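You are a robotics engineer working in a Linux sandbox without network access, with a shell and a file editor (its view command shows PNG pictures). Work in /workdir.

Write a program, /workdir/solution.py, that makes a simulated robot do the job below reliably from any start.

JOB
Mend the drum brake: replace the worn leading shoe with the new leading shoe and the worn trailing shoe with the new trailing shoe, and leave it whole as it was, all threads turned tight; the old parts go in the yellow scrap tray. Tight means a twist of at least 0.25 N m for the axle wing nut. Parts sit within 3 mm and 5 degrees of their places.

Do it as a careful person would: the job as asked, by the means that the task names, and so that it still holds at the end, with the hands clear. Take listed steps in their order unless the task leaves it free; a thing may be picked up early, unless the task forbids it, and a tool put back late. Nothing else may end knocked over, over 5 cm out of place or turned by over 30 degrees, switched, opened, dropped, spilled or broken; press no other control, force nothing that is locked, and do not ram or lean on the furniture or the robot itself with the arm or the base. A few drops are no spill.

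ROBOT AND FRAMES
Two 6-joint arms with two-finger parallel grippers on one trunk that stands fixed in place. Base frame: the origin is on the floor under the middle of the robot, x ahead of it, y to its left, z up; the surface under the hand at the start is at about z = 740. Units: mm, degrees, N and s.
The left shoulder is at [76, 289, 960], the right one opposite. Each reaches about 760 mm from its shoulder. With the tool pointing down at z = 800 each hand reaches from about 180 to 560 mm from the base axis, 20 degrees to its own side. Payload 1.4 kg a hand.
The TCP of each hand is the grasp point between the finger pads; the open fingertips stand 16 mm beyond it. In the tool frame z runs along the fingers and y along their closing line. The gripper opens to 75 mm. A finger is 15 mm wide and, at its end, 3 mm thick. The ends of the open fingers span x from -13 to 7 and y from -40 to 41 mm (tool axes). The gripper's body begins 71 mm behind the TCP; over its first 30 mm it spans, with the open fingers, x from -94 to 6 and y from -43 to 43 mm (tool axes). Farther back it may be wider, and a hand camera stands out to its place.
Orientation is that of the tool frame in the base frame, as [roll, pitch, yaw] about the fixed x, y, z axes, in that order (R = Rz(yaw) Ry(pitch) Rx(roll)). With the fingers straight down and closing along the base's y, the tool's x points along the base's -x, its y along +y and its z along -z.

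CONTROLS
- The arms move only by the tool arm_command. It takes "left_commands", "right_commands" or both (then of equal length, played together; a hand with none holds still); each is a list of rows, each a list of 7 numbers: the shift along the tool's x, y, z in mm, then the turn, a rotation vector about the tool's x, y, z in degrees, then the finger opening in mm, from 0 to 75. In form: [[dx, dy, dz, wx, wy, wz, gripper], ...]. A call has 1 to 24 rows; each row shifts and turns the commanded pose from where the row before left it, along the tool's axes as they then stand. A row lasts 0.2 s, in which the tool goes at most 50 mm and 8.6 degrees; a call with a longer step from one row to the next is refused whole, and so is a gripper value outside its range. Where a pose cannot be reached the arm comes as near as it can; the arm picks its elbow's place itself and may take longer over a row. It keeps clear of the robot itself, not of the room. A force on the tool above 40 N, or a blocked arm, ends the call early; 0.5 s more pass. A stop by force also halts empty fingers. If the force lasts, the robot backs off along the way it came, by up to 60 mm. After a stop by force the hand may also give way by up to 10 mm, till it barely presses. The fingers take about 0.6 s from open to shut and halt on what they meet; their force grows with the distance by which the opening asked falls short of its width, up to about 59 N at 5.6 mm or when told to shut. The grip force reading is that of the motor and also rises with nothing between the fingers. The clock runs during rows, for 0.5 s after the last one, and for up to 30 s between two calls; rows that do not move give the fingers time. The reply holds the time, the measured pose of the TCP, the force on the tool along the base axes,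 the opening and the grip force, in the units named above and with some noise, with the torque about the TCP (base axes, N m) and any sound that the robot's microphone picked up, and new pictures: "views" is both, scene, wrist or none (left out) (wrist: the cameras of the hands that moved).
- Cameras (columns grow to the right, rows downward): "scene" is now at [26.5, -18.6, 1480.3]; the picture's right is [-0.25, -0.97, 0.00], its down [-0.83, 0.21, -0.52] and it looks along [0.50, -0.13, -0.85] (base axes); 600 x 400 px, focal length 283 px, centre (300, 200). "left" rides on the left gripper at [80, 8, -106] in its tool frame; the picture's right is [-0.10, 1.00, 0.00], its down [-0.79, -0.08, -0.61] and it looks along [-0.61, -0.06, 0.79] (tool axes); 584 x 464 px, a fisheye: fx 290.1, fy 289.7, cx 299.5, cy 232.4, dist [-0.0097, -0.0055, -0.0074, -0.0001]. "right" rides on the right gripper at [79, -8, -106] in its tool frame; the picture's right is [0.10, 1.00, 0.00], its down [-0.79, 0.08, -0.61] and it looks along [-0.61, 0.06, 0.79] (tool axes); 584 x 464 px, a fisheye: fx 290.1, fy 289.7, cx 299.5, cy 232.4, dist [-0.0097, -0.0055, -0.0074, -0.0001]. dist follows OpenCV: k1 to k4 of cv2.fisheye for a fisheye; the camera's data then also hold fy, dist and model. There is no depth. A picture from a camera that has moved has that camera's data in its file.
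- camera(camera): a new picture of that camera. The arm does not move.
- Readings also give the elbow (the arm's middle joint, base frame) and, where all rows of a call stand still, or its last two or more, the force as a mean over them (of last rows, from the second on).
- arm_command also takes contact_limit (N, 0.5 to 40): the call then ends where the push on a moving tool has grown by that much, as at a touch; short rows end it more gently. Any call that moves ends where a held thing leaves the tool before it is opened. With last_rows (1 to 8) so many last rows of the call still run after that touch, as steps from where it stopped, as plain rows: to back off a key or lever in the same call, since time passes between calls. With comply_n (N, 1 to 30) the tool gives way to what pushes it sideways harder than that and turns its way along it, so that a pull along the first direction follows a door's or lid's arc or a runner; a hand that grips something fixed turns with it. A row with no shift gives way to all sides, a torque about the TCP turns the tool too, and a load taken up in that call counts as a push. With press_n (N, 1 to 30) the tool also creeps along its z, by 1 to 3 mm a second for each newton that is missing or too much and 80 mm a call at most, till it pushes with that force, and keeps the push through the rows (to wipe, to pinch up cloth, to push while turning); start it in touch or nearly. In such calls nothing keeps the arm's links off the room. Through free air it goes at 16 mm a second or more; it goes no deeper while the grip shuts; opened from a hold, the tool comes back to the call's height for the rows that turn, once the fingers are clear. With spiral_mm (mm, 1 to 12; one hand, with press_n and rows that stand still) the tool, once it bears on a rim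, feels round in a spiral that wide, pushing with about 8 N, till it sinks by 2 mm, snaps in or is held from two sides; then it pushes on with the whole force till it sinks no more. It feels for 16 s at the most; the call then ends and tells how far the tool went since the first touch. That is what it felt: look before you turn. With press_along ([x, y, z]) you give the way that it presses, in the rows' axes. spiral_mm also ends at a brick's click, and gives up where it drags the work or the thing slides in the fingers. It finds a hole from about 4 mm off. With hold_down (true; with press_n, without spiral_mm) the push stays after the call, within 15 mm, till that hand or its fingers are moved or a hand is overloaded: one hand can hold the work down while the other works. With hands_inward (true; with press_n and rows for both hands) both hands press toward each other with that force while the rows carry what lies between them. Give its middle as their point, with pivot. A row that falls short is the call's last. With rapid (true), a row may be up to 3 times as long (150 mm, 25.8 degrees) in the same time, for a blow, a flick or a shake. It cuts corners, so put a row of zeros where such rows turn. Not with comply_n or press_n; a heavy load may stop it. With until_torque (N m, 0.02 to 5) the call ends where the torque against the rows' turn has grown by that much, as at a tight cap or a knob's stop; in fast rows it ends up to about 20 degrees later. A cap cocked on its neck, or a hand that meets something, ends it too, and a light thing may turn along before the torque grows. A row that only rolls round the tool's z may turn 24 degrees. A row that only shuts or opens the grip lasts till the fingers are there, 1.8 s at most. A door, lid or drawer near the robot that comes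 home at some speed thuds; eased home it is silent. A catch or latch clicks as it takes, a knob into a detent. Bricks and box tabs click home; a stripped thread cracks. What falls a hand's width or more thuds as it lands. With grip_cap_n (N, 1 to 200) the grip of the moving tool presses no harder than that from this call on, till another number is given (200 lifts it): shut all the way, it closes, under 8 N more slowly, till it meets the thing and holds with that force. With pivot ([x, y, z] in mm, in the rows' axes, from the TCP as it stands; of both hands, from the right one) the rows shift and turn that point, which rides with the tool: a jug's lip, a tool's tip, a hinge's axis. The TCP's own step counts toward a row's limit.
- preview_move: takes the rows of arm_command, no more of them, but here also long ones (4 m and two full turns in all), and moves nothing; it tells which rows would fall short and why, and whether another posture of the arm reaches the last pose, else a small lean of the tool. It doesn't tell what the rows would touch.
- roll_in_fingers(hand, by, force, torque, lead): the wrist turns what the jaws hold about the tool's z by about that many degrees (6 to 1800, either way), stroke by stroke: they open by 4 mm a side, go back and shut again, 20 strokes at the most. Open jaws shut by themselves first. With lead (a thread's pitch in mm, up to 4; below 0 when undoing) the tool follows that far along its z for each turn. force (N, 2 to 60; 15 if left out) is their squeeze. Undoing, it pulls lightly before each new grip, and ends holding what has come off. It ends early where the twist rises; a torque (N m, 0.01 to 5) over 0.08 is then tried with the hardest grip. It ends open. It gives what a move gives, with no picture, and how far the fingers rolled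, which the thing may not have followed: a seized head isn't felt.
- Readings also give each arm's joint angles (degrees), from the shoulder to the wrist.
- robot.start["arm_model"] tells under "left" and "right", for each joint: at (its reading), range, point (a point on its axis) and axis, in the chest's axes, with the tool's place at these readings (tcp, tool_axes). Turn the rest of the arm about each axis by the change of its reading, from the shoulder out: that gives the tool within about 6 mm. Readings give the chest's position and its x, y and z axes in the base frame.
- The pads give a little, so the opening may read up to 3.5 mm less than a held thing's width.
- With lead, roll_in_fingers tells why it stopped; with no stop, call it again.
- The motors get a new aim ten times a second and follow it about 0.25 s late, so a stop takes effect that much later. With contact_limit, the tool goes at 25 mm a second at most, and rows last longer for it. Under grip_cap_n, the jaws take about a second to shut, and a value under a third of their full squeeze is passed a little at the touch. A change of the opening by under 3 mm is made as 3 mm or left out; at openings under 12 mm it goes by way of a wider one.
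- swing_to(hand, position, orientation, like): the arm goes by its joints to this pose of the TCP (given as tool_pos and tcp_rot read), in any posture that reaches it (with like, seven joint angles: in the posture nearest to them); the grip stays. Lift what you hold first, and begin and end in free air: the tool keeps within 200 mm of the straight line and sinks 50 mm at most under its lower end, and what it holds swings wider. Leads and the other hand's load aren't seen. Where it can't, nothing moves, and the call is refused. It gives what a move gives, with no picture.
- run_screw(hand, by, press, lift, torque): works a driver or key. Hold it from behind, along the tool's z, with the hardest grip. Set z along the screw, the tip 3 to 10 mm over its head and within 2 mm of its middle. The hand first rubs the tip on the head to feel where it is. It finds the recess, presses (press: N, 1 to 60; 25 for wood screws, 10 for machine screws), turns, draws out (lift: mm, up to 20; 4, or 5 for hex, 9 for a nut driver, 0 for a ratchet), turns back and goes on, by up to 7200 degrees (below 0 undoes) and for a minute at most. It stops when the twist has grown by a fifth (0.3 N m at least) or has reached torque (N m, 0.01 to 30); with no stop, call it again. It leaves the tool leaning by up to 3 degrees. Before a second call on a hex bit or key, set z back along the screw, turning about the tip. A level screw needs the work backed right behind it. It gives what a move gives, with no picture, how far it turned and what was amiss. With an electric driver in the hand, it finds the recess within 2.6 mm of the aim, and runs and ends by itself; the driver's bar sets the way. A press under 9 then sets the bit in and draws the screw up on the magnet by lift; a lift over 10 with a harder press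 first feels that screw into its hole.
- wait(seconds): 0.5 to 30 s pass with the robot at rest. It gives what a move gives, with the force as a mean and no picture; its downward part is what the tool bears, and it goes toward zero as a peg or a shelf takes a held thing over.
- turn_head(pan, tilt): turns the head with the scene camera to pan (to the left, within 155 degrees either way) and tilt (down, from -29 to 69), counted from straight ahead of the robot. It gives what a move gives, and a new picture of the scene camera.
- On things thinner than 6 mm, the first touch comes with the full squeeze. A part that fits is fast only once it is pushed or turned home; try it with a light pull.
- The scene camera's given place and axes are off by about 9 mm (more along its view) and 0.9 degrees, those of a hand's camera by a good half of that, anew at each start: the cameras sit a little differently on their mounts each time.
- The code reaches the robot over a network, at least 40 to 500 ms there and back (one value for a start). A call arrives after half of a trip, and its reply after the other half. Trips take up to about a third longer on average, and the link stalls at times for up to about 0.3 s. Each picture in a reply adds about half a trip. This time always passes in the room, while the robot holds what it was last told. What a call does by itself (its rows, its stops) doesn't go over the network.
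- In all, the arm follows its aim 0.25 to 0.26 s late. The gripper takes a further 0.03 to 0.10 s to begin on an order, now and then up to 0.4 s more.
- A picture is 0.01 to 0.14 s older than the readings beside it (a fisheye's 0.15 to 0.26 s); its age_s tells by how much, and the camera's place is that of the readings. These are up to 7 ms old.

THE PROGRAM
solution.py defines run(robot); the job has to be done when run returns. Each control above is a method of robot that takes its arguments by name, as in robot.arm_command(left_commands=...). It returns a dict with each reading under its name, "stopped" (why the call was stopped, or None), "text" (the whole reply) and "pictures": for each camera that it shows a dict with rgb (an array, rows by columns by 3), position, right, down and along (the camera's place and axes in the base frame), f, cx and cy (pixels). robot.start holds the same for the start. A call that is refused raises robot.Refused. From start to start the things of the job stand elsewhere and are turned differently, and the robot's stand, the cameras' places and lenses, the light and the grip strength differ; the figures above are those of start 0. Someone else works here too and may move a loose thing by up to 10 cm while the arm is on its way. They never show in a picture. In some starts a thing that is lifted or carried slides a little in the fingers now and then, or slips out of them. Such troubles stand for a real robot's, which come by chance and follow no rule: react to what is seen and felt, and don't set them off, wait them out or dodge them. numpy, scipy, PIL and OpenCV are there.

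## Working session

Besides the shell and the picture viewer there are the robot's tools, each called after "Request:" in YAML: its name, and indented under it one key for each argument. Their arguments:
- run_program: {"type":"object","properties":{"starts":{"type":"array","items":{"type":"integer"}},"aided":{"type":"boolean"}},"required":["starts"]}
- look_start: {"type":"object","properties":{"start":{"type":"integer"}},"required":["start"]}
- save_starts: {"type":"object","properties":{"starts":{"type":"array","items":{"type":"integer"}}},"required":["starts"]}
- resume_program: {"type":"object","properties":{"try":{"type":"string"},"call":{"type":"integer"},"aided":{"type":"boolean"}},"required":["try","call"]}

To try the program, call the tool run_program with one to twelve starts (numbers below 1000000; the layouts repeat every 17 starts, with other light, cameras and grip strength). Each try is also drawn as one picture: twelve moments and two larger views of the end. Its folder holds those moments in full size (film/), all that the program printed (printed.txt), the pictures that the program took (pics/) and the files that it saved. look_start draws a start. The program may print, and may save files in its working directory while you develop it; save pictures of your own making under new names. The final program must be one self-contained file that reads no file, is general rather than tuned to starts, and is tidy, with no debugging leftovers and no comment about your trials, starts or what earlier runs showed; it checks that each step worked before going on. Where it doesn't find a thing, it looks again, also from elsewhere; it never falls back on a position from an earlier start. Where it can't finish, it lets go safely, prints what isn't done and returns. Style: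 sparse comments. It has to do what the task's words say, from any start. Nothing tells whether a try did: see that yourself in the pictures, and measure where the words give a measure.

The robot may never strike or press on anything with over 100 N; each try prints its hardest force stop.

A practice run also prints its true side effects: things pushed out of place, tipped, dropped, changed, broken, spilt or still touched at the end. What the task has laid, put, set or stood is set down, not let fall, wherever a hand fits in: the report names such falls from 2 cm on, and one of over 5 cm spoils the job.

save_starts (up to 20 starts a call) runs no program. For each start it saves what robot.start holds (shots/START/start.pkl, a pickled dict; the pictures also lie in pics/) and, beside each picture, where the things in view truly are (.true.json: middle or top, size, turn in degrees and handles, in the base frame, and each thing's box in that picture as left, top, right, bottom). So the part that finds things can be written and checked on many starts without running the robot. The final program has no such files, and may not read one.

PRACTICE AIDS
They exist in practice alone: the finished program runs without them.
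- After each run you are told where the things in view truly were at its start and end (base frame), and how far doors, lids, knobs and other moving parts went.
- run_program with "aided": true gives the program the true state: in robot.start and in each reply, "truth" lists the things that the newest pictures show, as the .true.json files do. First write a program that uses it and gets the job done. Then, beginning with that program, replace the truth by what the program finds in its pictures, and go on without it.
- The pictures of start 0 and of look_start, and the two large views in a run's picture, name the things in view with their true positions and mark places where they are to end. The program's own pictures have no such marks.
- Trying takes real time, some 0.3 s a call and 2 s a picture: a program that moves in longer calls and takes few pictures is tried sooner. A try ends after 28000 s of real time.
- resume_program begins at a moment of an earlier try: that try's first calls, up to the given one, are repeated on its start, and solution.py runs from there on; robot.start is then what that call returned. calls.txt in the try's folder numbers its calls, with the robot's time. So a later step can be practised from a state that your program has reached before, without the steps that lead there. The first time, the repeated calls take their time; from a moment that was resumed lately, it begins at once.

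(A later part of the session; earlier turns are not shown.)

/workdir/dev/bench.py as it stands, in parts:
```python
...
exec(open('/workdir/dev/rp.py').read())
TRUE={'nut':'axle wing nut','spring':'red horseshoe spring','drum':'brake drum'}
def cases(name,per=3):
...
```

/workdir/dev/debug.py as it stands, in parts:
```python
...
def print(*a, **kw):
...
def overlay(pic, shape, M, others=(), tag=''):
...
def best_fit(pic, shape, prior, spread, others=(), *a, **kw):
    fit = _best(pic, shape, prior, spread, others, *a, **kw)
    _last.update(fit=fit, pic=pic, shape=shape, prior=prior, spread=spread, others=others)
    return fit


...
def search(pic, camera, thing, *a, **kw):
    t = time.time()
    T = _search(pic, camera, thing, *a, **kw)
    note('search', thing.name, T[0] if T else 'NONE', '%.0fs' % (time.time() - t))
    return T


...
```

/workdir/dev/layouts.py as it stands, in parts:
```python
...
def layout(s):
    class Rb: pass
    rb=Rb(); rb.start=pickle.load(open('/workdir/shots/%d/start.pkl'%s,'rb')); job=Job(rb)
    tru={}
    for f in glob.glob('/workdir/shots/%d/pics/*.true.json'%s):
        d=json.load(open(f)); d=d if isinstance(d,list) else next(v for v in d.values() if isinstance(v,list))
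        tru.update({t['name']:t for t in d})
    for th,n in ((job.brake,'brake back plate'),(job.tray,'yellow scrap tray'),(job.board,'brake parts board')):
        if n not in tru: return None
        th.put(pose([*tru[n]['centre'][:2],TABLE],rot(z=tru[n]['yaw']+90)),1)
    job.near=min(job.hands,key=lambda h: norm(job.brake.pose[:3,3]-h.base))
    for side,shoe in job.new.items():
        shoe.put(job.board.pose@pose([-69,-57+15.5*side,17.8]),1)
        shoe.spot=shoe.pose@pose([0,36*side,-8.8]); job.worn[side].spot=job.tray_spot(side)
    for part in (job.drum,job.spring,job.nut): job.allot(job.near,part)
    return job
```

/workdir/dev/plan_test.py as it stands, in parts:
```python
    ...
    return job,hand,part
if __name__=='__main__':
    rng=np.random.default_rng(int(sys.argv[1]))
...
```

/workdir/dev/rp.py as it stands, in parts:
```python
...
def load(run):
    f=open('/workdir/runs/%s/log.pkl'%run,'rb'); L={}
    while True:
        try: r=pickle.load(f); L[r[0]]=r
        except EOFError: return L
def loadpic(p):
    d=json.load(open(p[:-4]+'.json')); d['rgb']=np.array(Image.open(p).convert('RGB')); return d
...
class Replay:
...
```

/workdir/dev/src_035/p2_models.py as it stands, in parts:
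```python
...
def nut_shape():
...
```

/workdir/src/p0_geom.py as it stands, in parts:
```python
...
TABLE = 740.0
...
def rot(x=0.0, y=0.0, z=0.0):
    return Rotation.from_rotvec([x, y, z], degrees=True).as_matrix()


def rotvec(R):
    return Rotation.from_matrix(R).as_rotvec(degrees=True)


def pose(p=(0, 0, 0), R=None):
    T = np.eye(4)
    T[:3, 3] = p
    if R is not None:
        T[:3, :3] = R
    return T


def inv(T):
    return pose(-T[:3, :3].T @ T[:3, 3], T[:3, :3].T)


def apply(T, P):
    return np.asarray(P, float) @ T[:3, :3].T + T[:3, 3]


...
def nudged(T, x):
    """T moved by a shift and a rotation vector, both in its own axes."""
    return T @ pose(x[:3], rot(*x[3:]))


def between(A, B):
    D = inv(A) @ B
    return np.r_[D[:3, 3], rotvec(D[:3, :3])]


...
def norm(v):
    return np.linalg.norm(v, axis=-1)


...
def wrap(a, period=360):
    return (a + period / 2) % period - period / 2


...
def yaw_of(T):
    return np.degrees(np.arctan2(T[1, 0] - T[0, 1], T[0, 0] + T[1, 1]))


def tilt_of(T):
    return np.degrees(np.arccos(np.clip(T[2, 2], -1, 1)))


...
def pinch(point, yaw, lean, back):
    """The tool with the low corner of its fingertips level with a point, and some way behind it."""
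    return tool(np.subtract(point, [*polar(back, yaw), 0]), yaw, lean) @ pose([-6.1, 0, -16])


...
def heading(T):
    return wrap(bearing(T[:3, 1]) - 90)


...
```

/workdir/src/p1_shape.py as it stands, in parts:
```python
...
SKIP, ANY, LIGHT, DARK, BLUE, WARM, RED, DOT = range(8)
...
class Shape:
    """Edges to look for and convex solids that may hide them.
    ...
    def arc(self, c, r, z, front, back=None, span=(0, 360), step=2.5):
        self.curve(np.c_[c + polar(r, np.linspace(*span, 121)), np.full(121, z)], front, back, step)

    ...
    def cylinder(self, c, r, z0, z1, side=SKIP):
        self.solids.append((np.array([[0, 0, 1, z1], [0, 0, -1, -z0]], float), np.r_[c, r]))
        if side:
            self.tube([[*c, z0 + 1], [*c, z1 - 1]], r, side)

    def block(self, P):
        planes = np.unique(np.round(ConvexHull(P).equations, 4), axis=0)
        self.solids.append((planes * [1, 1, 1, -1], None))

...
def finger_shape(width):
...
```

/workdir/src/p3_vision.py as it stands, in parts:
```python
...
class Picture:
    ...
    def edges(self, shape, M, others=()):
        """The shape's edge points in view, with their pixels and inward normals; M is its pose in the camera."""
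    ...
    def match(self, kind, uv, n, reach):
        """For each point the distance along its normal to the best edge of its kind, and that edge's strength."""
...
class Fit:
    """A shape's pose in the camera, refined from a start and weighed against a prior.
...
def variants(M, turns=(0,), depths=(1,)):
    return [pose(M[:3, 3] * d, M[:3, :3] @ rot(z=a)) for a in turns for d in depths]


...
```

View /tmp/o.png

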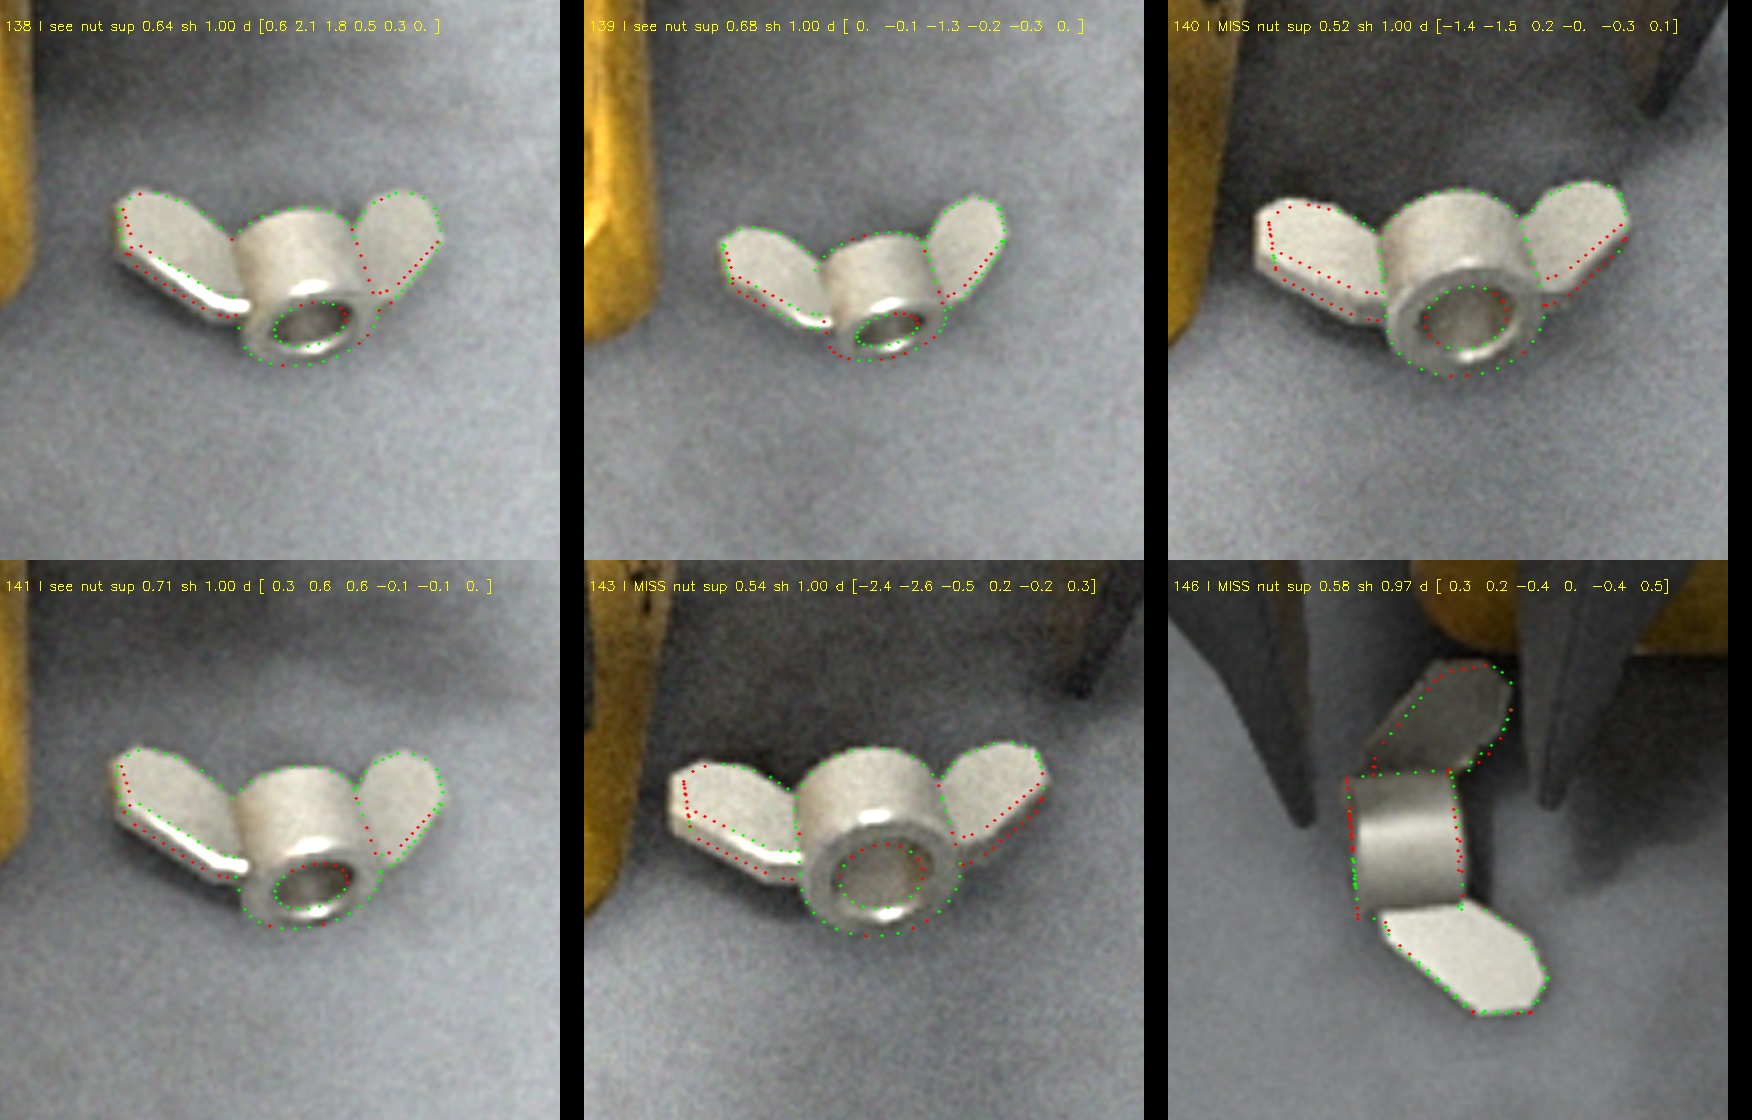

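```bash
cd /workdir && cat > dev/nutfit.py <<'EOF'
exec(open('/workdir/dev/rp.py').read())
import re
def note(*a): pass
rng=np.random.default_rng(1); V=[]
shape=nut_shape()
for run in sorted(r for r in os.listdir('/workdir/runs') if int(r[:3]) in (33,34,35,37)):
    rp=Replay(run,0); mine=[]
    for line in open('/workdir/runs/%s/notes.txt'%run):
        m=re.match(r'\s*(\d+) (\w) (see|MISS|held) nut sup ([\d.]+) .* at \[(.*?)\] \[(.*?)\] @(\d+)',line)
        if not m or float(m[4])<0.45 or int(m[7]) not in rp.files: continue
        T=pose(np.array(m[5].split(),float)+[0,0,TABLE],rot(*np.array(m[6].split(),float)))
        mine.append((m[3],int(m[7]),T,float(m[4])))
    rng.shuffle(mine)
    side=[v for v in mine if tilt_of(v[2])>40 and v[0]!='held'][:8]; up=[v for v in mine if tilt_of(v[2])<40 and v[0]!='held'][:1]; held=[v for v in mine if v[0]=='held'][:1]
    for kind,c,T,sup in side+up+held:
        pic=Picture(loadpic(rp.files[c])); M=inv(pic.place)@T
        if norm(M[:3,3])>215: continue
        sd=rp.L[c][2]['camera']; w=rp.L[c-1][3][sd+'_gripper_width']
        r=rp.L[c-1][3]; Tt=pose(r[sd+'_tool_pos'],Rotation.from_euler('xyz',r[sd+'_tcp_rot'],degrees=True).as_matrix())
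        cal=re.findall(r'cal %s [\d.]+ \[(.*?)\]'%sd,open('/workdir/runs/%s/notes.txt'%run).read())[-1]
        mount=inv(Tt)@pic.place; mount[:3,3]=np.array(cal.split(),float)
        others=[(finger_shape(w),inv(mount))]
        fit=best_fit(pic,shape,M,np.diag([100,100,100,25,25,25]),others,60,variants(M,(-4,0,4),(0.92,0.96,1,1.04,1.08)))
        if fit.support>sup-0.08: V.append((run,c,kind,round(tilt_of(T)),pic.data,fit.pose,w,mount,fit.support))
pickle.dump(V,open('/tmp/nutviews.pkl','wb'))
print(len(V),[(k,round(np.mean([v[-1] for v in V if f(v)]),3),sum(f(v) for v in V)) for k,f in (('side',lambda v:v[3]>40 and v[2]!='held'),('up',lambda v:v[3]<40 and v[2]!='held'),('held',lambda v:v[2]=='held'))])
EOF
export OMP_NUM_THREADS=1 OPENBLAS_NUM_THREADS=1; time python3 dev/nutfit.py
```

```text
88 [('side', np.float64(0.691), 40), ('up', np.float64(0.798), 20), ('held', np.float64(0.72), 28)]
real	0m23.634s
user	0m22.557s
sys	0m0.220s
```

```bash
cd /workdir && cat > dev/nutfit2.py <<'EOF'
exec(open('/workdir/dev/rp.py').read())
def note(*a): pass
V=pickle.load(open('/tmp/nutviews.pkl','rb'))
pics=[Picture(v[4]) for v in V]; oth=[[(finger_shape(v[6]),inv(v[7]))] for v in V]; poses=[v[5] for v in V]
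def make(p):
    wing=p[:14].reshape(7,2); th,R,H,r1,r0,z0=p[14:]
    shape = Shape()
    shape.cylinder((0, 0), R, z0, H, ANY)
    shape.arc((0, 0), R, H, ANY, step=2)
    shape.arc((0, 0), R, z0, SKIP, ANY, step=2)
    shape.arc((0, 0), r1, H, DARK, step=1.5)
    shape.arc((0, 0), r0, z0, ANY, step=1.5)
    for s in (1, -1):
        shape.block([[s * r, y, z] for r, z in wing for y in (-th, th)])
        for y in (-th, th):
            for a, b in zip(wing, wing[1:]):
                shape.line([s * a[0], y, a[1]], [s * b[0], y, b[1]], ANY, cut=0.6, step=1.5)
        for r, z in wing[2:5]:
            shape.line([s * r, -th, z], [s * r, th, z], ANY, cut=0.6, step=1.3)
    return shape
spread=np.diag([100,100,100,25,25,25])
def score(p,keep=False):
    shape=make(p); out=[]; sup=[]
    for i,(pic,o) in enumerate(zip(pics,oth)):
        f=Fit([pic],shape,poses[i],poses[i],spread,o,reaches=(3,2))
        P,kind,uv,n=pic.edges(shape,f.pose,o); off,st=pic.match(kind,uv,n,3)
        out.append(np.mean(np.clip((st-1)/3,0,1)*np.exp(-(off/0.9)**2))); sup.append(f.support)
        if keep: poses[i]=f.pose
    if keep: print('score %.4f'%np.mean(out),[round(np.mean([s for s,v in zip(sup,V) if f(v)]),3) for f in (lambda v:v[3]>40 and v[2]!='held',lambda v:v[3]<40 and v[2]!='held',lambda v:v[2]=='held')],np.round(p,2).tolist(),flush=True)
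    return np.mean(out)
p=np.r_[np.array([[9.5, 3.3], [12.8, 4.3], [23.2, 14.1], [24, 21.6], [19.7, 24.3], [13.2, 21.1], [9.3, 15.6]]).ravel(),2.2,9.6,13.8,5,5,0]
if __name__=='__main__':
    free=[i for i in range(20) if i not in (0,15,19)]
    best=score(p,True)
    for step in (0.6,0.6,0.4,0.3,0.2):
        for i in free:
            q=[p+s*step*np.eye(20)[i] for s in (-1,1)]; a,c=map(score,q)
            if max(a,c)>best: p,best=(q[0],a) if a>c else (q[1],c)
        best=score(p,True)
    pickle.dump((p,poses),open('/tmp/nutp.pkl','wb'))
EOF
export OMP_NUM_THREADS=1 OPENBLAS_NUM_THREADS=1; time python3 dev/nutfit2.py
```

```text
score 0.6094 [np.float64(0.685), np.float64(0.792), np.float64(0.711)] [9.5, 3.3, 12.8, 4.3, 23.2, 14.1, 24.0, 21.6, 19.7, 24.3, 13.2, 21.1, 9.3, 15.6, 2.2, 9.6, 13.8, 5.0, 5.0, 0.0]
score 0.6260 [np.float64(0.727), np.float64(0.783), np.float64(0.714)] [9.5, 2.7, 13.4, 4.3, 23.8, 14.1, 24.0, 21.6, 20.3, 24.3, 13.2, 21.7, 8.7, 15.0, 2.2, 9.6, 13.8, 5.0, 5.6, 0.0]
score 0.6317 [np.float64(0.74), np.float64(0.773), np.float64(0.717)] [9.5, 2.1, 14.0, 4.3, 23.8, 14.1, 24.0, 21.6, 20.3, 24.3, 13.8, 21.7, 8.7, 15.0, 2.2, 9.6, 13.8, 5.0, 6.2, 0.0]
score 0.6399 [np.float64(0.743), np.float64(0.79), np.float64(0.736)] [9.5, 1.7, 14.0, 4.3, 23.8, 14.1, 24.0, 21.6, 20.3, 24.3, 13.8, 22.1, 8.7, 15.0, 2.2, 9.6, 13.4, 5.4, 5.8, 0.0]
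score 0.6427 [np.float64(0.753), np.float64(0.791), np.float64(0.73)] [9.5, 1.4, 14.3, 4.3, 23.8, 14.1, 24.0, 21.6, 20.0, 24.3, 14.1, 22.1, 8.7, 15.0, 2.2, 9.6, 13.4, 5.4, 5.5, 0.0]
score 0.6482 [np.float64(0.762), np.float64(0.796), np.float64(0.729)] [9.5, 1.6, 14.3, 4.3, 24.0, 14.1, 24.2, 21.4, 20.0, 24.5, 14.1, 22.1, 8.9, 15.2, 2.2, 9.6, 13.4, 5.4, 5.3, 0.0]
real	1m32.877s
user	1m32.087s
sys	0m0.535s
```

```bash
cd /workdir && cat > /tmp/t.py <<'EOF'
__name__='x'
exec(open('/workdir/dev/nutfit2.py').read())
p,poses=pickle.load(open('/tmp/nutp.pkl','rb')); shape=make(p)
side=sorted([i for i,v in enumerate(V) if v[3]>40 and v[2]!='held'],key=lambda i:norm(poses[i][:3,3]))[:6]
up=sorted([i for i,v in enumerate(V) if v[3]<40 and v[2]!='held'],key=lambda i:norm(poses[i][:3,3]))[:2]
held=[i for i,v in enumerate(V) if v[2]=='held'][:1]
ims=[overlay(pics[i],shape,poses[i],oth[i],'%s %d'%V[i][:2]) for i in side+up+held]
cv2.imwrite('/tmp/o.png',np.vstack([np.hstack(ims[k:k+3]) for k in (0,3,6)]))
EOF
python3 /tmp/t.py
```

```text
(no output)
```

View /tmp/o.png

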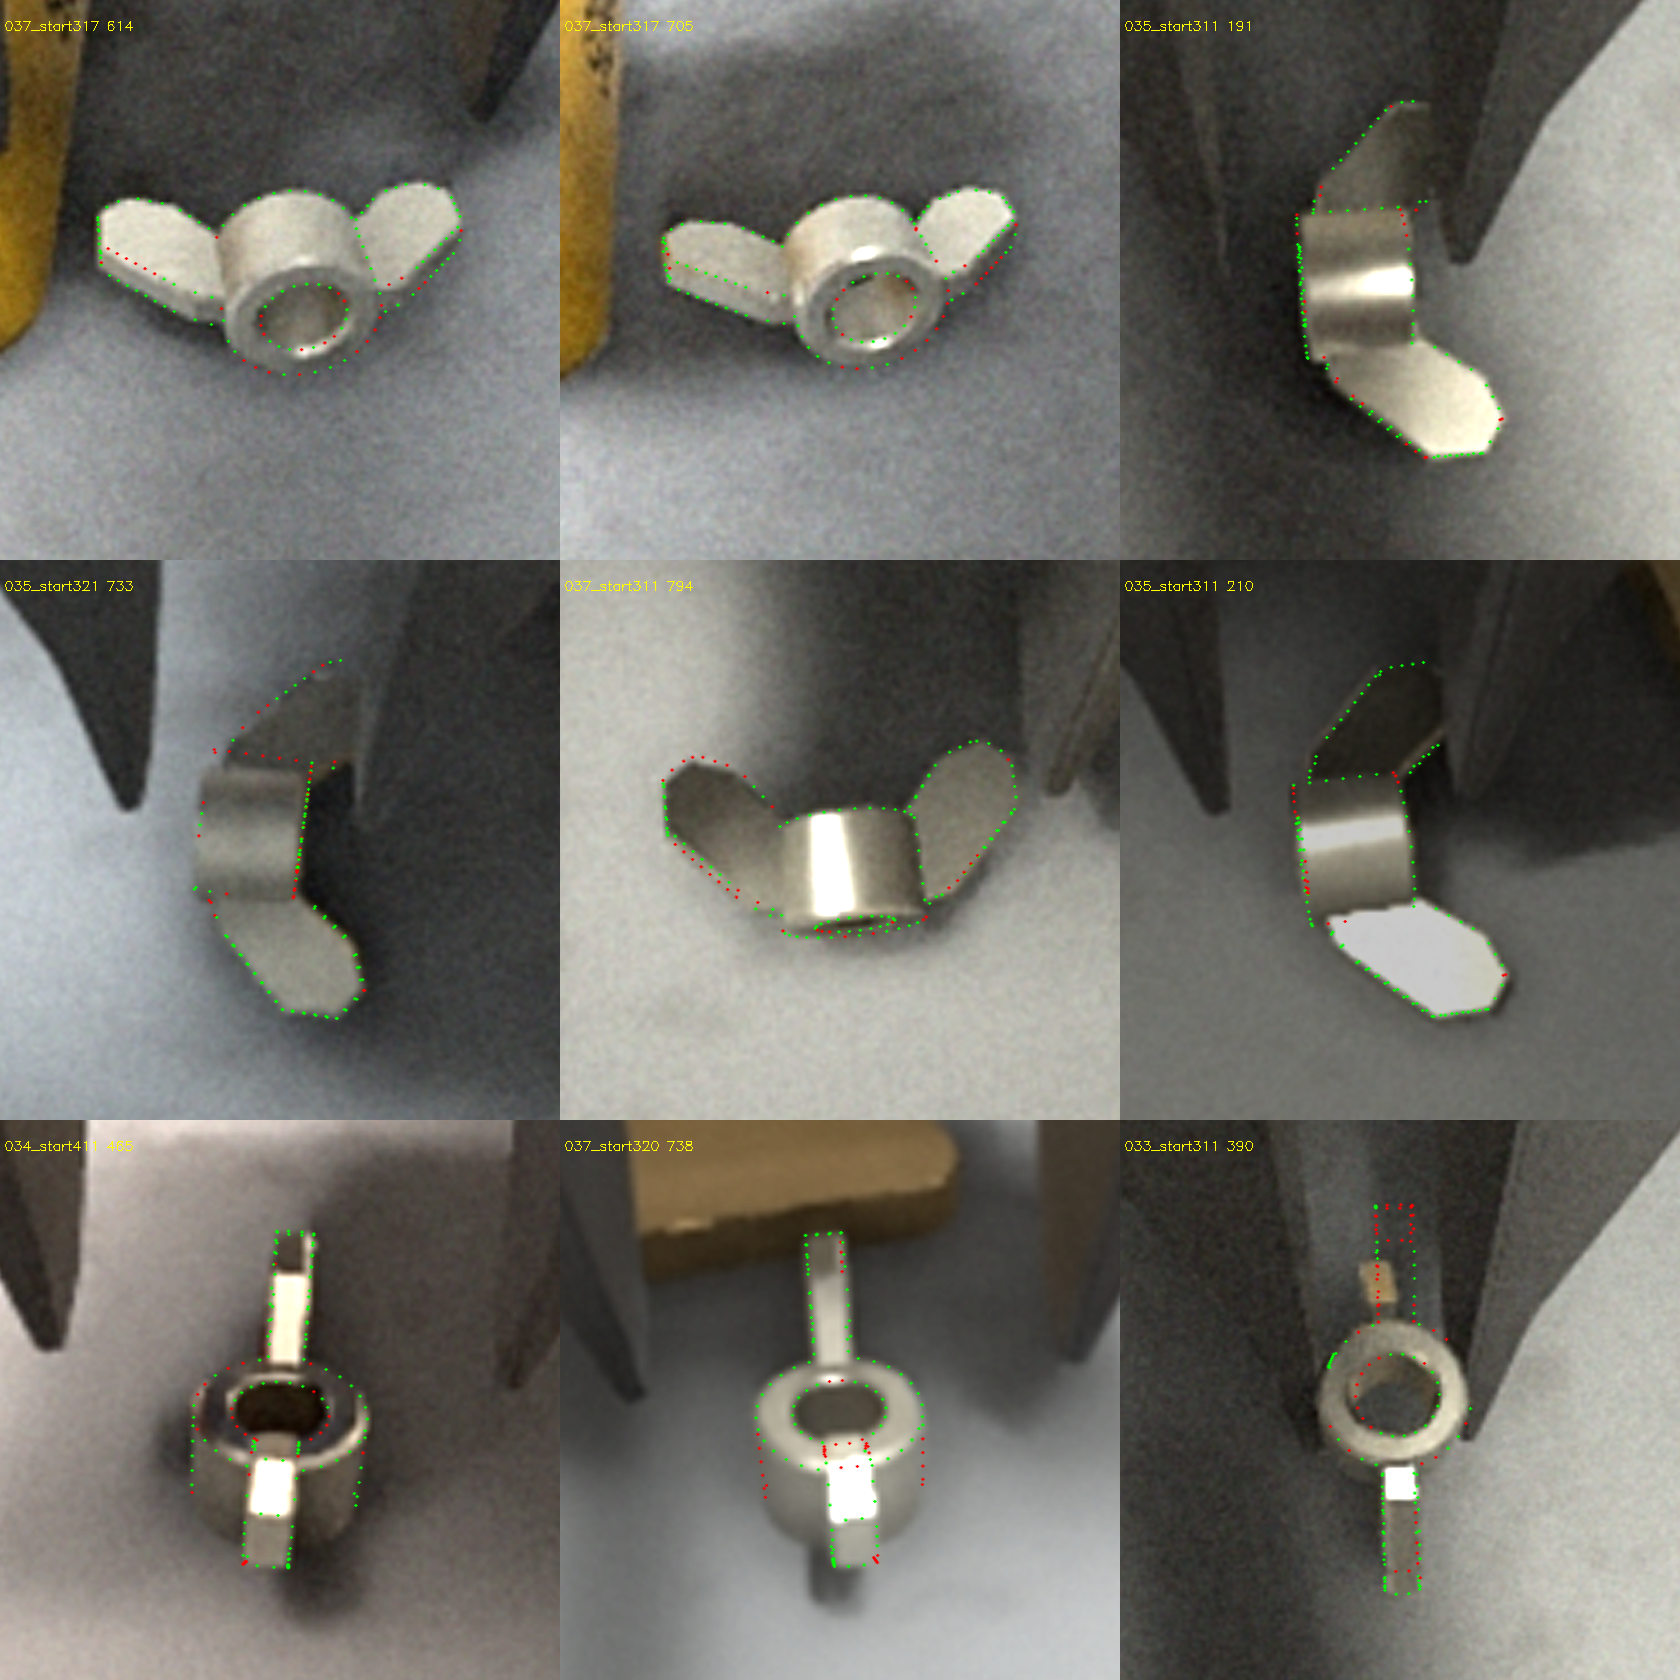

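```bash
cd /workdir && cat > /tmp/t.py <<'EOF'
__name__='x'
exec(open('/workdir/dev/nutfit2.py').read())
p0=p.copy(); p1,poses1=pickle.load(open('/tmp/nutp.pkl','rb'))
p2=p1.copy(); p2[16]=13.8; p2[17]=5.1
for q in (p1,p2):
    D=[]
    for i,v in enumerate(V):
        if v[2]!='held' or v[3]>10: continue
        a,b=(Fit([pics[i]],make(x),poses[i],poses[i],np.diag([4,4,4,25,25,25]),oth[i]) for x in (p0,q))
        s=np.sign((inv(a.pose)[:3,3])[0])
        D.append([*(between(a.pose,b.pose)*[-s,-s,1,-s,-s,1]),a.support,b.support])
    print(len(D),np.round(np.mean(D,0),2).tolist(),np.round(np.std(D,0),2).tolist())
    score(q,True)
EOF
python3 /tmp/t.py; for r in runs/034_* runs/037_* runs/035_*; do awk '/STEP 10/{f=1} /STEP 11/{f=0} f&&/height/{printf "%s ", $0}' $r/notes.txt | sed 's/ *height//g; s/ @[0-9]*//g; s/  */ /g' | cut -c1-230; echo; done | grep -v '^$'
```

```text
25 [0.62, 0.1, -0.07, 0.39, 0.19, -0.13, 0.71, 0.72] [0.45, 0.36, 0.28, 0.82, 0.88, 0.25, 0.04, 0.06]
score 0.6388 [np.float64(0.746), np.float64(0.798), np.float64(0.731)] [9.5, 1.6, 14.3, 4.3, 24.0, 14.1, 24.2, 21.4, 20.0, 24.5, 14.1, 22.1, 8.9, 15.2, 2.2, 9.6, 13.4, 5.4, 5.3, 0.0]
25 [0.27, 0.07, -0.19, 0.22, 0.97, -0.21, 0.7, 0.72] [0.36, 0.31, 0.27, 0.95, 0.8, 0.4, 0.05, 0.05]
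score 0.6370 [np.float64(0.759), np.float64(0.793), np.float64(0.713)] [9.5, 1.6, 14.3, 4.3, 24.0, 14.1, 24.2, 21.4, 20.0, 24.5, 14.1, 22.1, 8.9, 15.2, 2.2, 9.6, 13.8, 5.1, 5.3, 0.0]
 [ 0.3 -0.7 0.3] 0.36 [ 0.3 -0.7 0.3] 0.36 [ 1.3 0.3 -0.8] 1.82 
 [-1.3 -0.6 -0.2] 0.44 [-1.3 -0.6 -0.2] 0.44 [-0.4 -0. -0.2] 1.15 
 [-0.3 -0.9 3.5] 0.17 [-0.3 -0.9 3.5] 0.17 [ 0.4 -1. 0.1] 0.37 
 [-0.6 -0.6 10.2] 0.36 [-1.1 -1.1 10.6] 0.71 [-1.2 -1.1 10.1] 1.04 [-1.9 -1.8 10.2] 1.0 [-2.5 -1.8 10. ] 0.69 [-2.5 -1.8 10. ] 0.69 [ 0.4 0.5 10.2] 0.07 [ 0.1 0.4 10.1] 0.35 [-0.3 -0. 10.3] 0.52 [-1.1 -0.5 10.1] 0.69 [-0.5 -1.2 10
 [ 0.2 -0.9 0.1] 0.59 [ 0.2 -0.9 0.1] 0.59 [0.4 0.2 0. ] 1.08 
 [ 2.4 -0.1 3.4] 0.67 [ 2.4 -0.1 3.4] 0.67 [1.6 0.4 0.9] 2.05 
 [-2.1 1.5 4.5] 0.59 [-2.1 1.5 4.5] 0.59 [-1. 1.4 1.4] 2.18 
 [-1.4 -0.2 1.8] 0.71 [-1.4 -0.2 1.8] 0.71 [-1.1 -0.9 0.5] 1.5 
 [ 0.7 -0.2 9.8] 0.43 [-0.2 -1.1 9.9] 0.33 [-2.1 -0. 0.3] 0.98 [-2.1 -0. 0.3] 0.98 [-1.3 0.5 0. ] 2.6 
 [-0.3 0.2 9.8] 0.11 [-0.9 -0.1 9.7] 0.4 [-1.5 -1. 10.1] 0.74 [-1.9 -0.9 9.7] 1.12 [-2.6 -0.1 9.8] 0.93 [-2.6 -0.1 9.8] 0.93 [ 0.4 -0.3 -0.4] 0.48 [ 0.4 -0.3 -0.4] 0.48 [-0.4 0.6 -0.1] 1.97 
 [ 2.2 -1.2 2.2] 0.61 [ 2.2 -1.2 2.2] 0.61 [ 1.6 -0.5 2.3] 0.72 
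 [-0.9 0.5 3. ] 0.41 [-0.9 0.5 3. ] 0.41 [ 0.2 -0.9 -0.6] 2.06 
 [-0. 0.5 1. ] 0.25 [-0. 0.5 1. ] 0.25 [-0.5 0.9 1.1] 1.12 
 [-0.1 0.7 10.3] 0.13 [ 0.4 2.4 10.3] 0.11 [ 0.1 2.4 10.2] 0.11 [ 0.5 2.3 10.4] 0.56 [ 0.5 2.3 10.1] 0.84 [-0.5 2.2 10. ] 0.85 [-0.5 2.2 10. ] 0.85 [ 0.4 -1.3 3.3] 0.64 [ 0.4 -1.3 3.3] 0.64 [-0.3 -0.7 -0.7] 1.08 
 [-1.7 -1.4 1.7] 0.72 [-1.7 -1.4 1.7] 0.72 [-0.4 -1. 1.4] 1.71 
 [ 1.7 -0.7 3. ] 0.59 [ 1.7 -0.7 3. ] 0.59 [0.8 0.9 0.6] 3.5 
 [-0.5 0.2 7.6] 0.1 [-0.5 -0.1 7.6] 0.88 [2.2 0.3 3.7] 0.52 [2.2 0.3 3.7] 0.52 [ 2.2 -0.4 -0.8] 1.41 
 [ 0.2 0.4 10.8] 0.27 [-0.6 -0.2 10.6] 0.25 [-1. -0.6 10.4] 0.71 [-1.5 -0.9 10.6] 0.75 [-1.9 -1. 10.9] 0.82 [ 1. -0.6 0.7] 1.75 [1.5 0.8 1.2] 1.57 
 [0.8 0.8 8.3] 0.05 [0.8 1.1 8.2] 0.04 [1.1 1. 8.2] 0.33 [0.8 1. 8.1] 0.89 [1.2 0.6 8.2] 1.3 [-1.5 -0.3 -1.6] 1.94 [-1.9 -0.8 -1.2] 1.38 
 [ 2.3 -0.2 -0.8] 0.72 [ 2.3 -0.2 -0.8] 0.72 [ 1.5 -0.9 -0.2] 2.53 
```

```bash
cd /workdir && cat > dev/nuterr.py <<'EOF'
exec(open('/workdir/dev/rp.py').read())
import re
def vec(s): return np.array(s.split(),float)
E=[]
for run in sorted(os.listdir('/workdir/runs')):
    f='/workdir/runs/%s/notes.txt'%run
    if not os.path.exists(f): continue
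    txt=open(f).read()
    if 'STEP 10' not in txt: continue
    L=load(run); txt=txt[txt.index('STEP 10'):]
    for m in re.finditer(r'(\w) held nut sup ([\d.]+) .* at \[(.*?)\] \[(.*?)\] @(\d+)\n.* see brake sup ([\d.]+) .* d \[(.*?)\] at \[(.*?)\] \[(.*?)\] @\5',txt):
        N=pose(vec(m[3]),rot(*vec(m[4]))); B=nudged(pose(vec(m[8]),rot(*vec(m[9]))),vec(m[7])); c=int(m[5])
        tr_={t['name']:t for t in L[c][3].get('truth',[])}
        if not 114<N[2,3]<124 or 'axle wing nut' not in tr_: continue
        rel=inv(B)@N; est=(pose(R=rot(*vec(m[9])))@rel@[0,0,12,1])[:3]
        true=np.array(tr_['axle wing nut']['centre'])-[*tr_['brake back plate']['centre'][:2],TABLE]
        sd='left' if m[1]=='l' else 'right'; r=L[c-1][3]; Tt=pose(r[sd+'_tool_pos'],Rotation.from_euler('xyz',r[sd+'_tcp_rot'],degrees=True).as_matrix())
        e=rot(z=-heading(Tt))@(est-true); E.append((run,c,sd,e)); print(run,c,m[1],e,m[2],m[6])
A=np.array([e[3] for e in E]); print(len(A),A.mean(0).round(2).tolist(),A.std(0).round(2).tolist())
pickle.dump(E,open('/tmp/nuterr.pkl','wb'))
EOF
python3 dev/nuterr.py
```

```text
035_start318 532 l [-0.8 -0.1  1.3] 0.75 0.92
035_start319 739 l [ 1.1  0.1 -0.4] 0.66 0.92
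035_start321 853 r [ 2.8  0.3 -1.3] 0.71 0.80
035_start322 653 l [ 2.6 -1.1 -1.1] 0.72 0.88
037_start311 882 l [ 1.7 -0.9  0.1] 0.73 0.93
037_start313 597 r [-0.1 -0.   0.3] 0.72 0.75
037_start313 643 r [ 1.4  0.1 -1.1] 0.71 0.76
037_start315 876 l [-0.2  0.9  0.6] 0.68 0.92
037_start316 745 l [0.4 0.6 1.1] 0.75 0.93
037_start320 755 l [ 3.   0.5 -2.1] 0.68 0.88
10 [1.19, 0.03, -0.27] [1.27, 0.59, 1.07]
```

```bash
cd /workdir && sed -i "s|    if not os.path.exists(f): continue|    if not os.path.exists(f): f=f.replace('notes','printed')\n    if not os.path.exists(f) or not os.path.exists('/workdir/runs/%s/log.pkl'%run): continue|; s|E.append((run,c,sd,e))|E.append((run,c,sd,e,N,heading(Tt)))|" dev/nuterr.py && python3 dev/nuterr.py | tail -32; ls runs | tr '\n' ' '
```

```text
026_start1 509 l [ 0.8  0.9 -0.2] 0.76 0.92
026_start4 551 r [ 0.5  0.8 -0.2] 0.75 0.83
027_start102 493 r [ 2.3  0.7 -1.5] 0.69 0.76
027_start105 531 r [ 0.2 -0.3 -0.1] 0.77 0.85
027_start107 463 l [ 2. -1. -1.] 0.72 0.89
027_start107 476 l [ 1.7 -0.8 -1.5] 0.71 0.89
027_start107 493 l [ 7.7 -1.6 -5.9] 0.75 0.89
027_start111 533 l [ 1.8  0.4 -0.5] 0.76 0.90
030_start206 483 l [ 0.6 -1.3 -0.6] 0.78 0.89
030_start209 460 l [ 0.6 -0.4 -0.3] 0.81 0.93
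030_start211 548 r [ 3.7  0.2 -3.4] 0.66 0.81
030_start211 598 r [ 3.2  0.  -2.3] 0.67 0.78
030_start212 530 l [ 0.5 -0.  -0. ] 0.64 0.94
030_start214 504 l [ 1.3 -0.4 -0.3] 0.57 0.95
030_start216 477 l [0.4 0.5 0. ] 0.68 0.93
030_start217 544 l [-0.9 -0.6  1.7] 0.61 0.94
030_start217 572 l [-0.3 -0.8  0.9] 0.77 0.94
030_start218 505 l [ 0.8 -0.4  0.4] 0.67 0.91
030_start219 474 r [ 0.   0.3 -0.2] 0.69 0.86
030_start220 537 l [ 0.6 -0.7  0.3] 0.78 0.95
031_start306 533 r [-1.  -0.3  0.7] 0.70 0.81
035_start318 532 l [-0.8 -0.1  1.3] 0.75 0.92
035_start319 739 l [ 1.1  0.1 -0.4] 0.66 0.92
035_start321 853 r [ 2.8  0.3 -1.3] 0.71 0.80
035_start322 653 l [ 2.6 -1.1 -1.1] 0.72 0.88
037_start311 882 l [ 1.7 -0.9  0.1] 0.73 0.93
037_start313 597 r [-0.1 -0.   0.3] 0.72 0.75
037_start313 643 r [ 1.4  0.1 -1.1] 0.71 0.76
037_start315 876 l [-0.2  0.9  0.6] 0.68 0.92
037_start316 745 l [0.4 0.6 1.1] 0.75 0.93
037_start320 755 l [ 3.   0.5 -2.1] 0.68 0.88
32 [1.16, -0.13, -0.52] [1.72, 0.64, 1.44]
002_start1 003_start1 004_start5 005_start1 006_start1 007_start5 008_start8 009_start8 010_start8 011_start8 012_start5 012_start8 013_start8 014_start5 014_start8 015_start8 016_start8 017_start8 018_start8 019_start8 020_start8 021_start0 021_start11 021_start13 021_start16 021_start2 021_start25 021_start3 021_start42 021_start5 021_start59 021_start7 021_start8 022_start3 022_start8 023_start8 024_start8 025_start8 026_start1 026_start4 027_start102 027_start104 027_start105 027_start107 027_start109 027_start111 028_start109 029_start1 030_start206 030_start209 030_start210 030_start211 030_start212 030_start214 030_start215 030_start216 030_start217 030_start218 030_start219 030_start220 031_start300 031_start301 031_start302 031_start303 031_start304 031_start305 031_start306 031_start307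 032_start310 032_start311 032_start312 032_start313 032_start314 032_start315 033_start311 033_start313 033_start315 033_start316 033_start317 033_start318 034_start400 034_start401 034_start402 034_start403 034_start404 034_start405 034_start406 034_start407 034_start408 034_start409 034_start410 034_start411 035_start311 035_start313 035_start315 035_start316 035_start317 035_start318 035_start319 035_start320 035_start321 035_start322 037_start311 037_start313 037_start315 037_start316 037_start317 037_start320 
```

```bash
cd /workdir && cat > /tmp/t.py <<'EOF'
import re,os,collections,numpy as np
out=collections.defaultdict(list)
for run in sorted(os.listdir('/workdir/runs')):
    if int(run[:3])<26: continue
    f='/workdir/runs/%s/notes.txt'%run
    if not os.path.exists(f): f=f.replace('notes','printed')
    name=None; H=[]
    def flush():
        global H
        if H: out[name].append((run[-3:],H))
        H=[]
    for l in open(f):
        m=re.search(r'held (nut|spring|drum|new)',l)
        if m and not H: name=m[1]
        m=re.search(r'height \[(.*?)\]',l)
        if m: H.append(float(m[1].split()[2]))
        if 'MISHAP' in l or 'seat' in l or 'STEP' in l: flush()
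thr={'nut':5.8,'spring':7,'drum':64,'new':15.5}
for k,v in out.items():
    slow=[(r,H) for r,H in v if H[0]>thr[k]]
    print(k,len(v),'not at once',len(slow),'failed',sum(H[-1]>thr[k] for r,H in v))
    for r,H in slow: print('   ',r,H)
EOF
python3 /tmp/t.py
```

```text
new 86 not at once 5 failed 1
    214 [16.3, 10.3, 10.3, 1.1]
    300 [16.3, 9.1, 9.1, 0.6]
    404 [15.7, 10.8, 10.8, 0.9]
    319 [16.7, 15.3, 15.3, 17.3]
    313 [18.3, 17.0, 16.1, 3.0, 3.0, 2.5]
spring 35 not at once 11 failed 0
    206 [9.1, 9.3, 5.6, 5.6, 4.9]
    214 [8.3, 4.7, 4.7, 4.1]
    217 [7.4, 5.5, 5.5, 0.8]
    218 [9.6, 4.9, 4.9, 3.8]
    301 [7.7, 6.1, 6.1, 4.5]
    306 [9.7, 9.4, 9.2, 9.4, 5.0, 5.0]
    400 [9.6, 3.8, 3.8, 3.3]
    404 [7.6, 4.4, 4.4, 3.4]
    408 [9.3, 5.0, 5.0, 3.8]
    316 [7.6, 6.0, 6.0, 3.9]
    320 [7.1, 4.8, 4.8, 3.4]
drum 36 not at once 1 failed 0
    411 [64.1, 63.7, 63.7, 0.5]
nut 37 not at once 13 failed 6
    206 [7.4, -0.8, -0.8, -0.3]
    211 [6.4, 6.3, 5.8, 5.8, 6.9]
    211 [7.3, 7.3, 7.4, 7.2, -2.6, -2.4]
    217 [10.2, 10.2, 10.0, 10.0, 10.1, 10.1]
    403 [10.2, 10.6, 10.1, 10.2, 10.0, 10.0]
    403 [10.2, 10.1, 10.3, 10.1, 10.2, 10.2]
    403 [9.9, 0.7, 0.7, 0.7]
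    408 [9.8, 9.9, 0.3, 0.3, 0.0]
    409 [9.8, 9.7, 10.1, 9.7, 9.8, 9.8]
    318 [10.8, 10.6, 10.4, 10.6, 10.9, 0.7, 1.2]
    321 [8.3, 8.2, 8.2, 8.1, 8.2, -1.6, -1.2]
    313 [10.3, 10.3, 10.2, 10.4, 10.1, 10.0, 10.0]
    320 [7.6, 7.6, 3.7, 3.7, -0.8]
```

```bash
cd /workdir && cat > /tmp/t.py <<'EOF'
__name__='x'
exec(open('/workdir/dev/nutfit2.py').read())
import re
p0=p.copy(); p1,_=pickle.load(open('/tmp/nutp.pkl','rb'))
E=[e for e in pickle.load(open('/tmp/nuterr.pkl','rb')) if abs(e[3][0])<6]; C=[]
for run,c,sd,e,N,head in E:
    rp=Replay(run,0); pic=Picture(loadpic(rp.files[c])); f='/workdir/runs/%s/notes.txt'%run
    txt=open(f if os.path.exists(f) else f.replace('notes','printed')).read()
    r=rp.L[c-1][3]; Tt=pose(r[sd+'_tool_pos'],Rotation.from_euler('xyz',r[sd+'_tcp_rot'],degrees=True).as_matrix())
    mount=inv(Tt)@pic.place; mount[:3,3]=np.array(re.findall(r'cal %s [\d.]+ \[(.*?)\]'%sd,txt)[-1].split(),float)
    ax=Shape(); ax.cylinder((0,0),4,-60,-6)
    o=[(finger_shape(r[sd+'_gripper_width']),inv(mount))]
    yaw=180*(abs(wrap(yaw_of(N)-head))>90)
    best=None
    for lean in (20,26,32):
        M=inv(mount)@inv(pinch([0,0,5],yaw,lean,4.6))
        ft=best_fit(pic,make(p0),M,np.diag([25,25,25,25,25,25]),o,16,[M])
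        if best is None or ft.support>best.support: best=ft
    M=best.pose
    for _ in range(3): M=Fit([pic],make(p0),M,M,np.diag([4,4,4,25,25,25]),o).pose
    C.append((pic,o,M,yaw,e))
pickle.dump([(c[0].data,*c[2:]) for c in C],open('/tmp/nutc.pkl','wb'))
def ev(q,name):
    sh=make(q); D=[]
    for pic,o,M0,yaw,e in C:
        M=M0
        for _ in range(3): ft=Fit([pic],sh,M,M,np.diag([4,4,4,25,25,25]),o); M=ft.pose
        D.append([*(e+rot(z=yaw)@(apply(inv(M0)@M,[0,0,12])-[0,0,12])),ft.support])
    print(name,np.round(np.mean(D,0),2).tolist(),np.round(np.std(D,0),2).tolist(),np.round(np.array(D)[:,0],1).tolist())
ev(p0,'old'); ev(p1,'new')
for s in (0.99,0.985,0.98): ev(p1*s,'new*%g'%s)
EOF
python3 /tmp/t.py
```

```text
old [1.13, -0.07, -0.45, 0.7] [1.38, 0.6, 1.22, 0.06] [-0.8, 1.5, 0.5, 2.8, 0.7, 2.2, 2.0, 2.6, 1.6, 0.6, 5.5, 2.9, 0.6, 1.2, 0.4, -1.0, -0.4, 0.9, -0.0, 0.8, -0.3, -0.6, 0.8, 2.6, 2.4, 0.3, 1.0, 1.7, -0.6, 0.4, 2.7]
new [2.32, -0.14, -0.95, 0.7] [1.29, 0.65, 1.14, 0.06] [-0.2, 1.9, 2.6, 4.0, 0.8, 3.5, 3.6, 3.5, 1.8, 2.2, 5.3, 2.5, 2.5, 2.8, 3.4, -0.0, 2.7, 2.1, 1.8, 1.7, -0.6, 0.9, 3.3, 3.1, 3.0, 3.1, 1.0, 3.4, 1.4, 1.8, 3.2]
new*0.99 [2.19, -0.16, -0.72, 0.7] [1.31, 0.65, 1.16, 0.05] [-0.5, 1.0, 3.2, 3.5, 0.5, 3.7, 3.9, 3.0, 1.7, 2.2, 5.5, 3.3, 1.7, 2.6, 3.0, 0.3, 2.0, 1.8, 1.4, 1.6, -0.3, 1.1, 2.4, 2.7, 2.8, 2.5, 1.1, 2.8, 1.3, 1.8, 4.2]
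new*0.985 [1.98, -0.15, -0.5, 0.69] [1.4, 0.63, 1.22, 0.05] [-0.8, 0.8, 3.3, 3.3, 0.3, 3.9, 3.8, 2.8, 1.9, 2.0, 5.3, 3.4, 1.3, 0.8, 2.8, -0.1, 1.5, 1.3, 1.1, 1.6, -0.4, 0.9, 1.9, 2.6, 3.0, 2.3, 1.5, 2.3, 1.1, 1.5, 4.3]
new*0.98 [1.85, -0.15, -0.33, 0.69] [1.43, 0.63, 1.24, 0.05] [-1.1, 0.8, 3.3, 3.0, 0.0, 4.0, 3.6, 2.8, 1.9, 1.8, 5.2, 3.7, 1.2, 1.1, 2.5, 0.1, 1.2, 0.9, 0.9, 1.1, -0.4, 0.7, 1.5, 2.4, 3.2, 2.0, 1.5, 2.2, 0.7, 1.3, 4.3]
```

```bash
cd /workdir && cat > /tmp/t.py <<'EOF'
exec(open('/workdir/dev/rp.py').read())
import re
def vec(s): return np.array(s.split(),float)
R=[]
for run,c,sd,e,N,head in pickle.load(open('/tmp/nuterr.pkl','rb')):
    f='/workdir/runs/%s/notes.txt'%run
    txt=open(f if os.path.exists(f) else f.replace('notes','printed')).read()
    ds=[]
    for m in re.finditer(r'(see|held) nut sup .* d \[(.*?)\] at \[(.*?)\] \[(.*?)\] @(\d+)',txt):
        if int(m[5])>c: break
        ds=[] if m[1]=='see' else ds+[vec(m[2])]
    D=np.eye(4)
    for d in ds: D=nudged(D,d)
    Rz=rot(z=yaw_of(N)-head); d=Rz@(apply(D,[0,0,12])-[0,0,12]); e0=e-d
    t=[t for t in load(run)[c][3]['truth'] if 'nut' in t['name']][0]
    print(run,len(ds),e,e0,'dtilt',Rz@rotvec(D[:3,:3]),'true tilt',t['tilt']); R.append([*e,*e0])
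R=np.array([r for r in R if abs(r[0])<6]); print(R.mean(0).round(2).tolist(),R.std(0).round(2).tolist())
EOF
python3 /tmp/t.py
```

```text
022_start8 4 [-1.3  0.4  0.1] [-0.7  0.3  0.5] dtilt [ 1.1 -3.  -0.1] true tilt 2
026_start1 4 [ 0.8  0.9 -0.2] [0.3 0.9 1.6] dtilt [ 1.2 -0.  -1.9] true tilt 1
026_start4 4 [ 0.5  0.8 -0.2] [-0.1  0.4 -0.2] dtilt [ 1.9 -0.7 -0.1] true tilt 2
027_start102 4 [ 2.3  0.7 -1.5] [ 0.8  0.3 -0.3] dtilt [ 0.2  0.9 -0.1] true tilt 1
027_start105 4 [ 0.2 -0.3 -0.1] [-1.  -0.9  0.8] dtilt [ 1.   0.6 -0.5] true tilt 0
027_start107 4 [ 2. -1. -1.] [ 1.9 -0.5 -1.4] dtilt [-2.7 -1.  -0.7] true tilt 3
027_start107 5 [ 1.7 -0.8 -1.5] [ 0.9 -0.4 -1.3] dtilt [-2.6 -0.9 -0.5] true tilt 3
027_start107 6 [ 7.7 -1.6 -5.9] [ 1.2 -0.3 -1.8] dtilt [-3.7 -1.9 -0.2] true tilt 3
027_start111 4 [ 1.8  0.4 -0.5] [ 0.8  1.  -0.3] dtilt [-3.3  1.   2.3] true tilt 2
030_start206 4 [ 0.6 -1.3 -0.6] [-7.9 -0.9  1.9] dtilt [-5.3 25.8 -2.5] true tilt 3
030_start209 4 [ 0.6 -0.4 -0.3] [ 0.9 -0.1 -0.9] dtilt [-3.3 -0.7 -0.6] true tilt 3
030_start211 4 [ 3.7  0.2 -3.4] [ 3.4  0.1 -4.5] dtilt [-1.3 -4.6  0.2] true tilt 2
030_start211 4 [ 3.2  0.  -2.3] [-2.9 -0.6  4.4] dtilt [ 1.1  2.5 -0.2] true tilt 0
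030_start212 4 [ 0.5 -0.  -0. ] [-3.2  0.4  2.7] dtilt [-3.8 -1.5 -0.5] true tilt 2
030_start214 4 [ 1.3 -0.4 -0.3] [ 1.5 -1.1 -1.2] dtilt [-0.4  0.5 -1.1] true tilt 1
030_start216 4 [0.4 0.5 0. ] [-0.2  0.9  0. ] dtilt [ 0.8 -0.7 -0.4] true tilt 1
030_start217 4 [-0.9 -0.6  1.7] [1.1 0.4 0.5] dtilt [-2.5  1.7 -0.8] true tilt 1
030_start217 8 [-0.3 -0.8  0.9] [0.3 0.3 0. ] dtilt [-4.9  2.8 -0.2] true tilt 2
030_start218 4 [ 0.8 -0.4  0.4] [ 4.9 -0.3 -3.1] dtilt [-7.7  2.2 -1.4] true tilt 4
030_start219 4 [ 0.   0.3 -0.2] [ 0.3 -0.1 -0.3] dtilt [ 0.4 -0.1 -0.4] true tilt 1
030_start220 4 [ 0.6 -0.7  0.3] [ 0.6  0.6 -0.1] dtilt [-3.6  0.1 -1.3] true tilt 3
031_start306 4 [-1.  -0.3  0.7] [-0.9 -1.   0.5] dtilt [ 3.  -0.6 -0.8] true tilt 2
035_start318 4 [-0.8 -0.1  1.3] [-2.4  1.4  1.5] dtilt [-1.8 10.4 -0.1] true tilt 2
035_start319 4 [ 1.1  0.1 -0.4] [1.6 0.2 0.1] dtilt [ 0.9 -1.8  0.3] true tilt 1
035_start321 4 [ 2.8  0.3 -1.3] [ 1.4  1.2 -1.8] dtilt [ 2.3  0.5 -0.6] true tilt 1
035_start322 4 [ 2.6 -1.1 -1.1] [-1.7  0.   0.9] dtilt [-2.6 13.7  1.4] true tilt 3
037_start311 4 [ 1.7 -0.9  0.1] [-0.1 -0.   0.6] dtilt [-7.5 -2.8  0.1] true tilt 3
037_start313 4 [-0.1 -0.   0.3] [-1.  -0.6  1.2] dtilt [ 1.9  0.2 -0. ] true tilt 1
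037_start313 4 [ 1.4  0.1 -1.1] [ 0.4 -0.3 -0.2] dtilt [0.2 0.9 0. ] true tilt 1
037_start315 4 [-0.2  0.9  0.6] [-1.6  0.8 -0.3] dtilt [-6.  11.5  2.3] true tilt 2
037_start316 4 [0.4 0.6 1.1] [1.6 0.2 0.6] dtilt [ 0.3  0.6 -0.6] true tilt 2
037_start320 4 [ 3.   0.5 -2.1] [ 0.5  1.7 -0.9] dtilt [ 0.1 -7.   0.3] true tilt 4
[0.94, -0.08, -0.35, -0.02, 0.13, 0.04] [1.27, 0.59, 1.08, 2.19, 0.69, 1.6]
```

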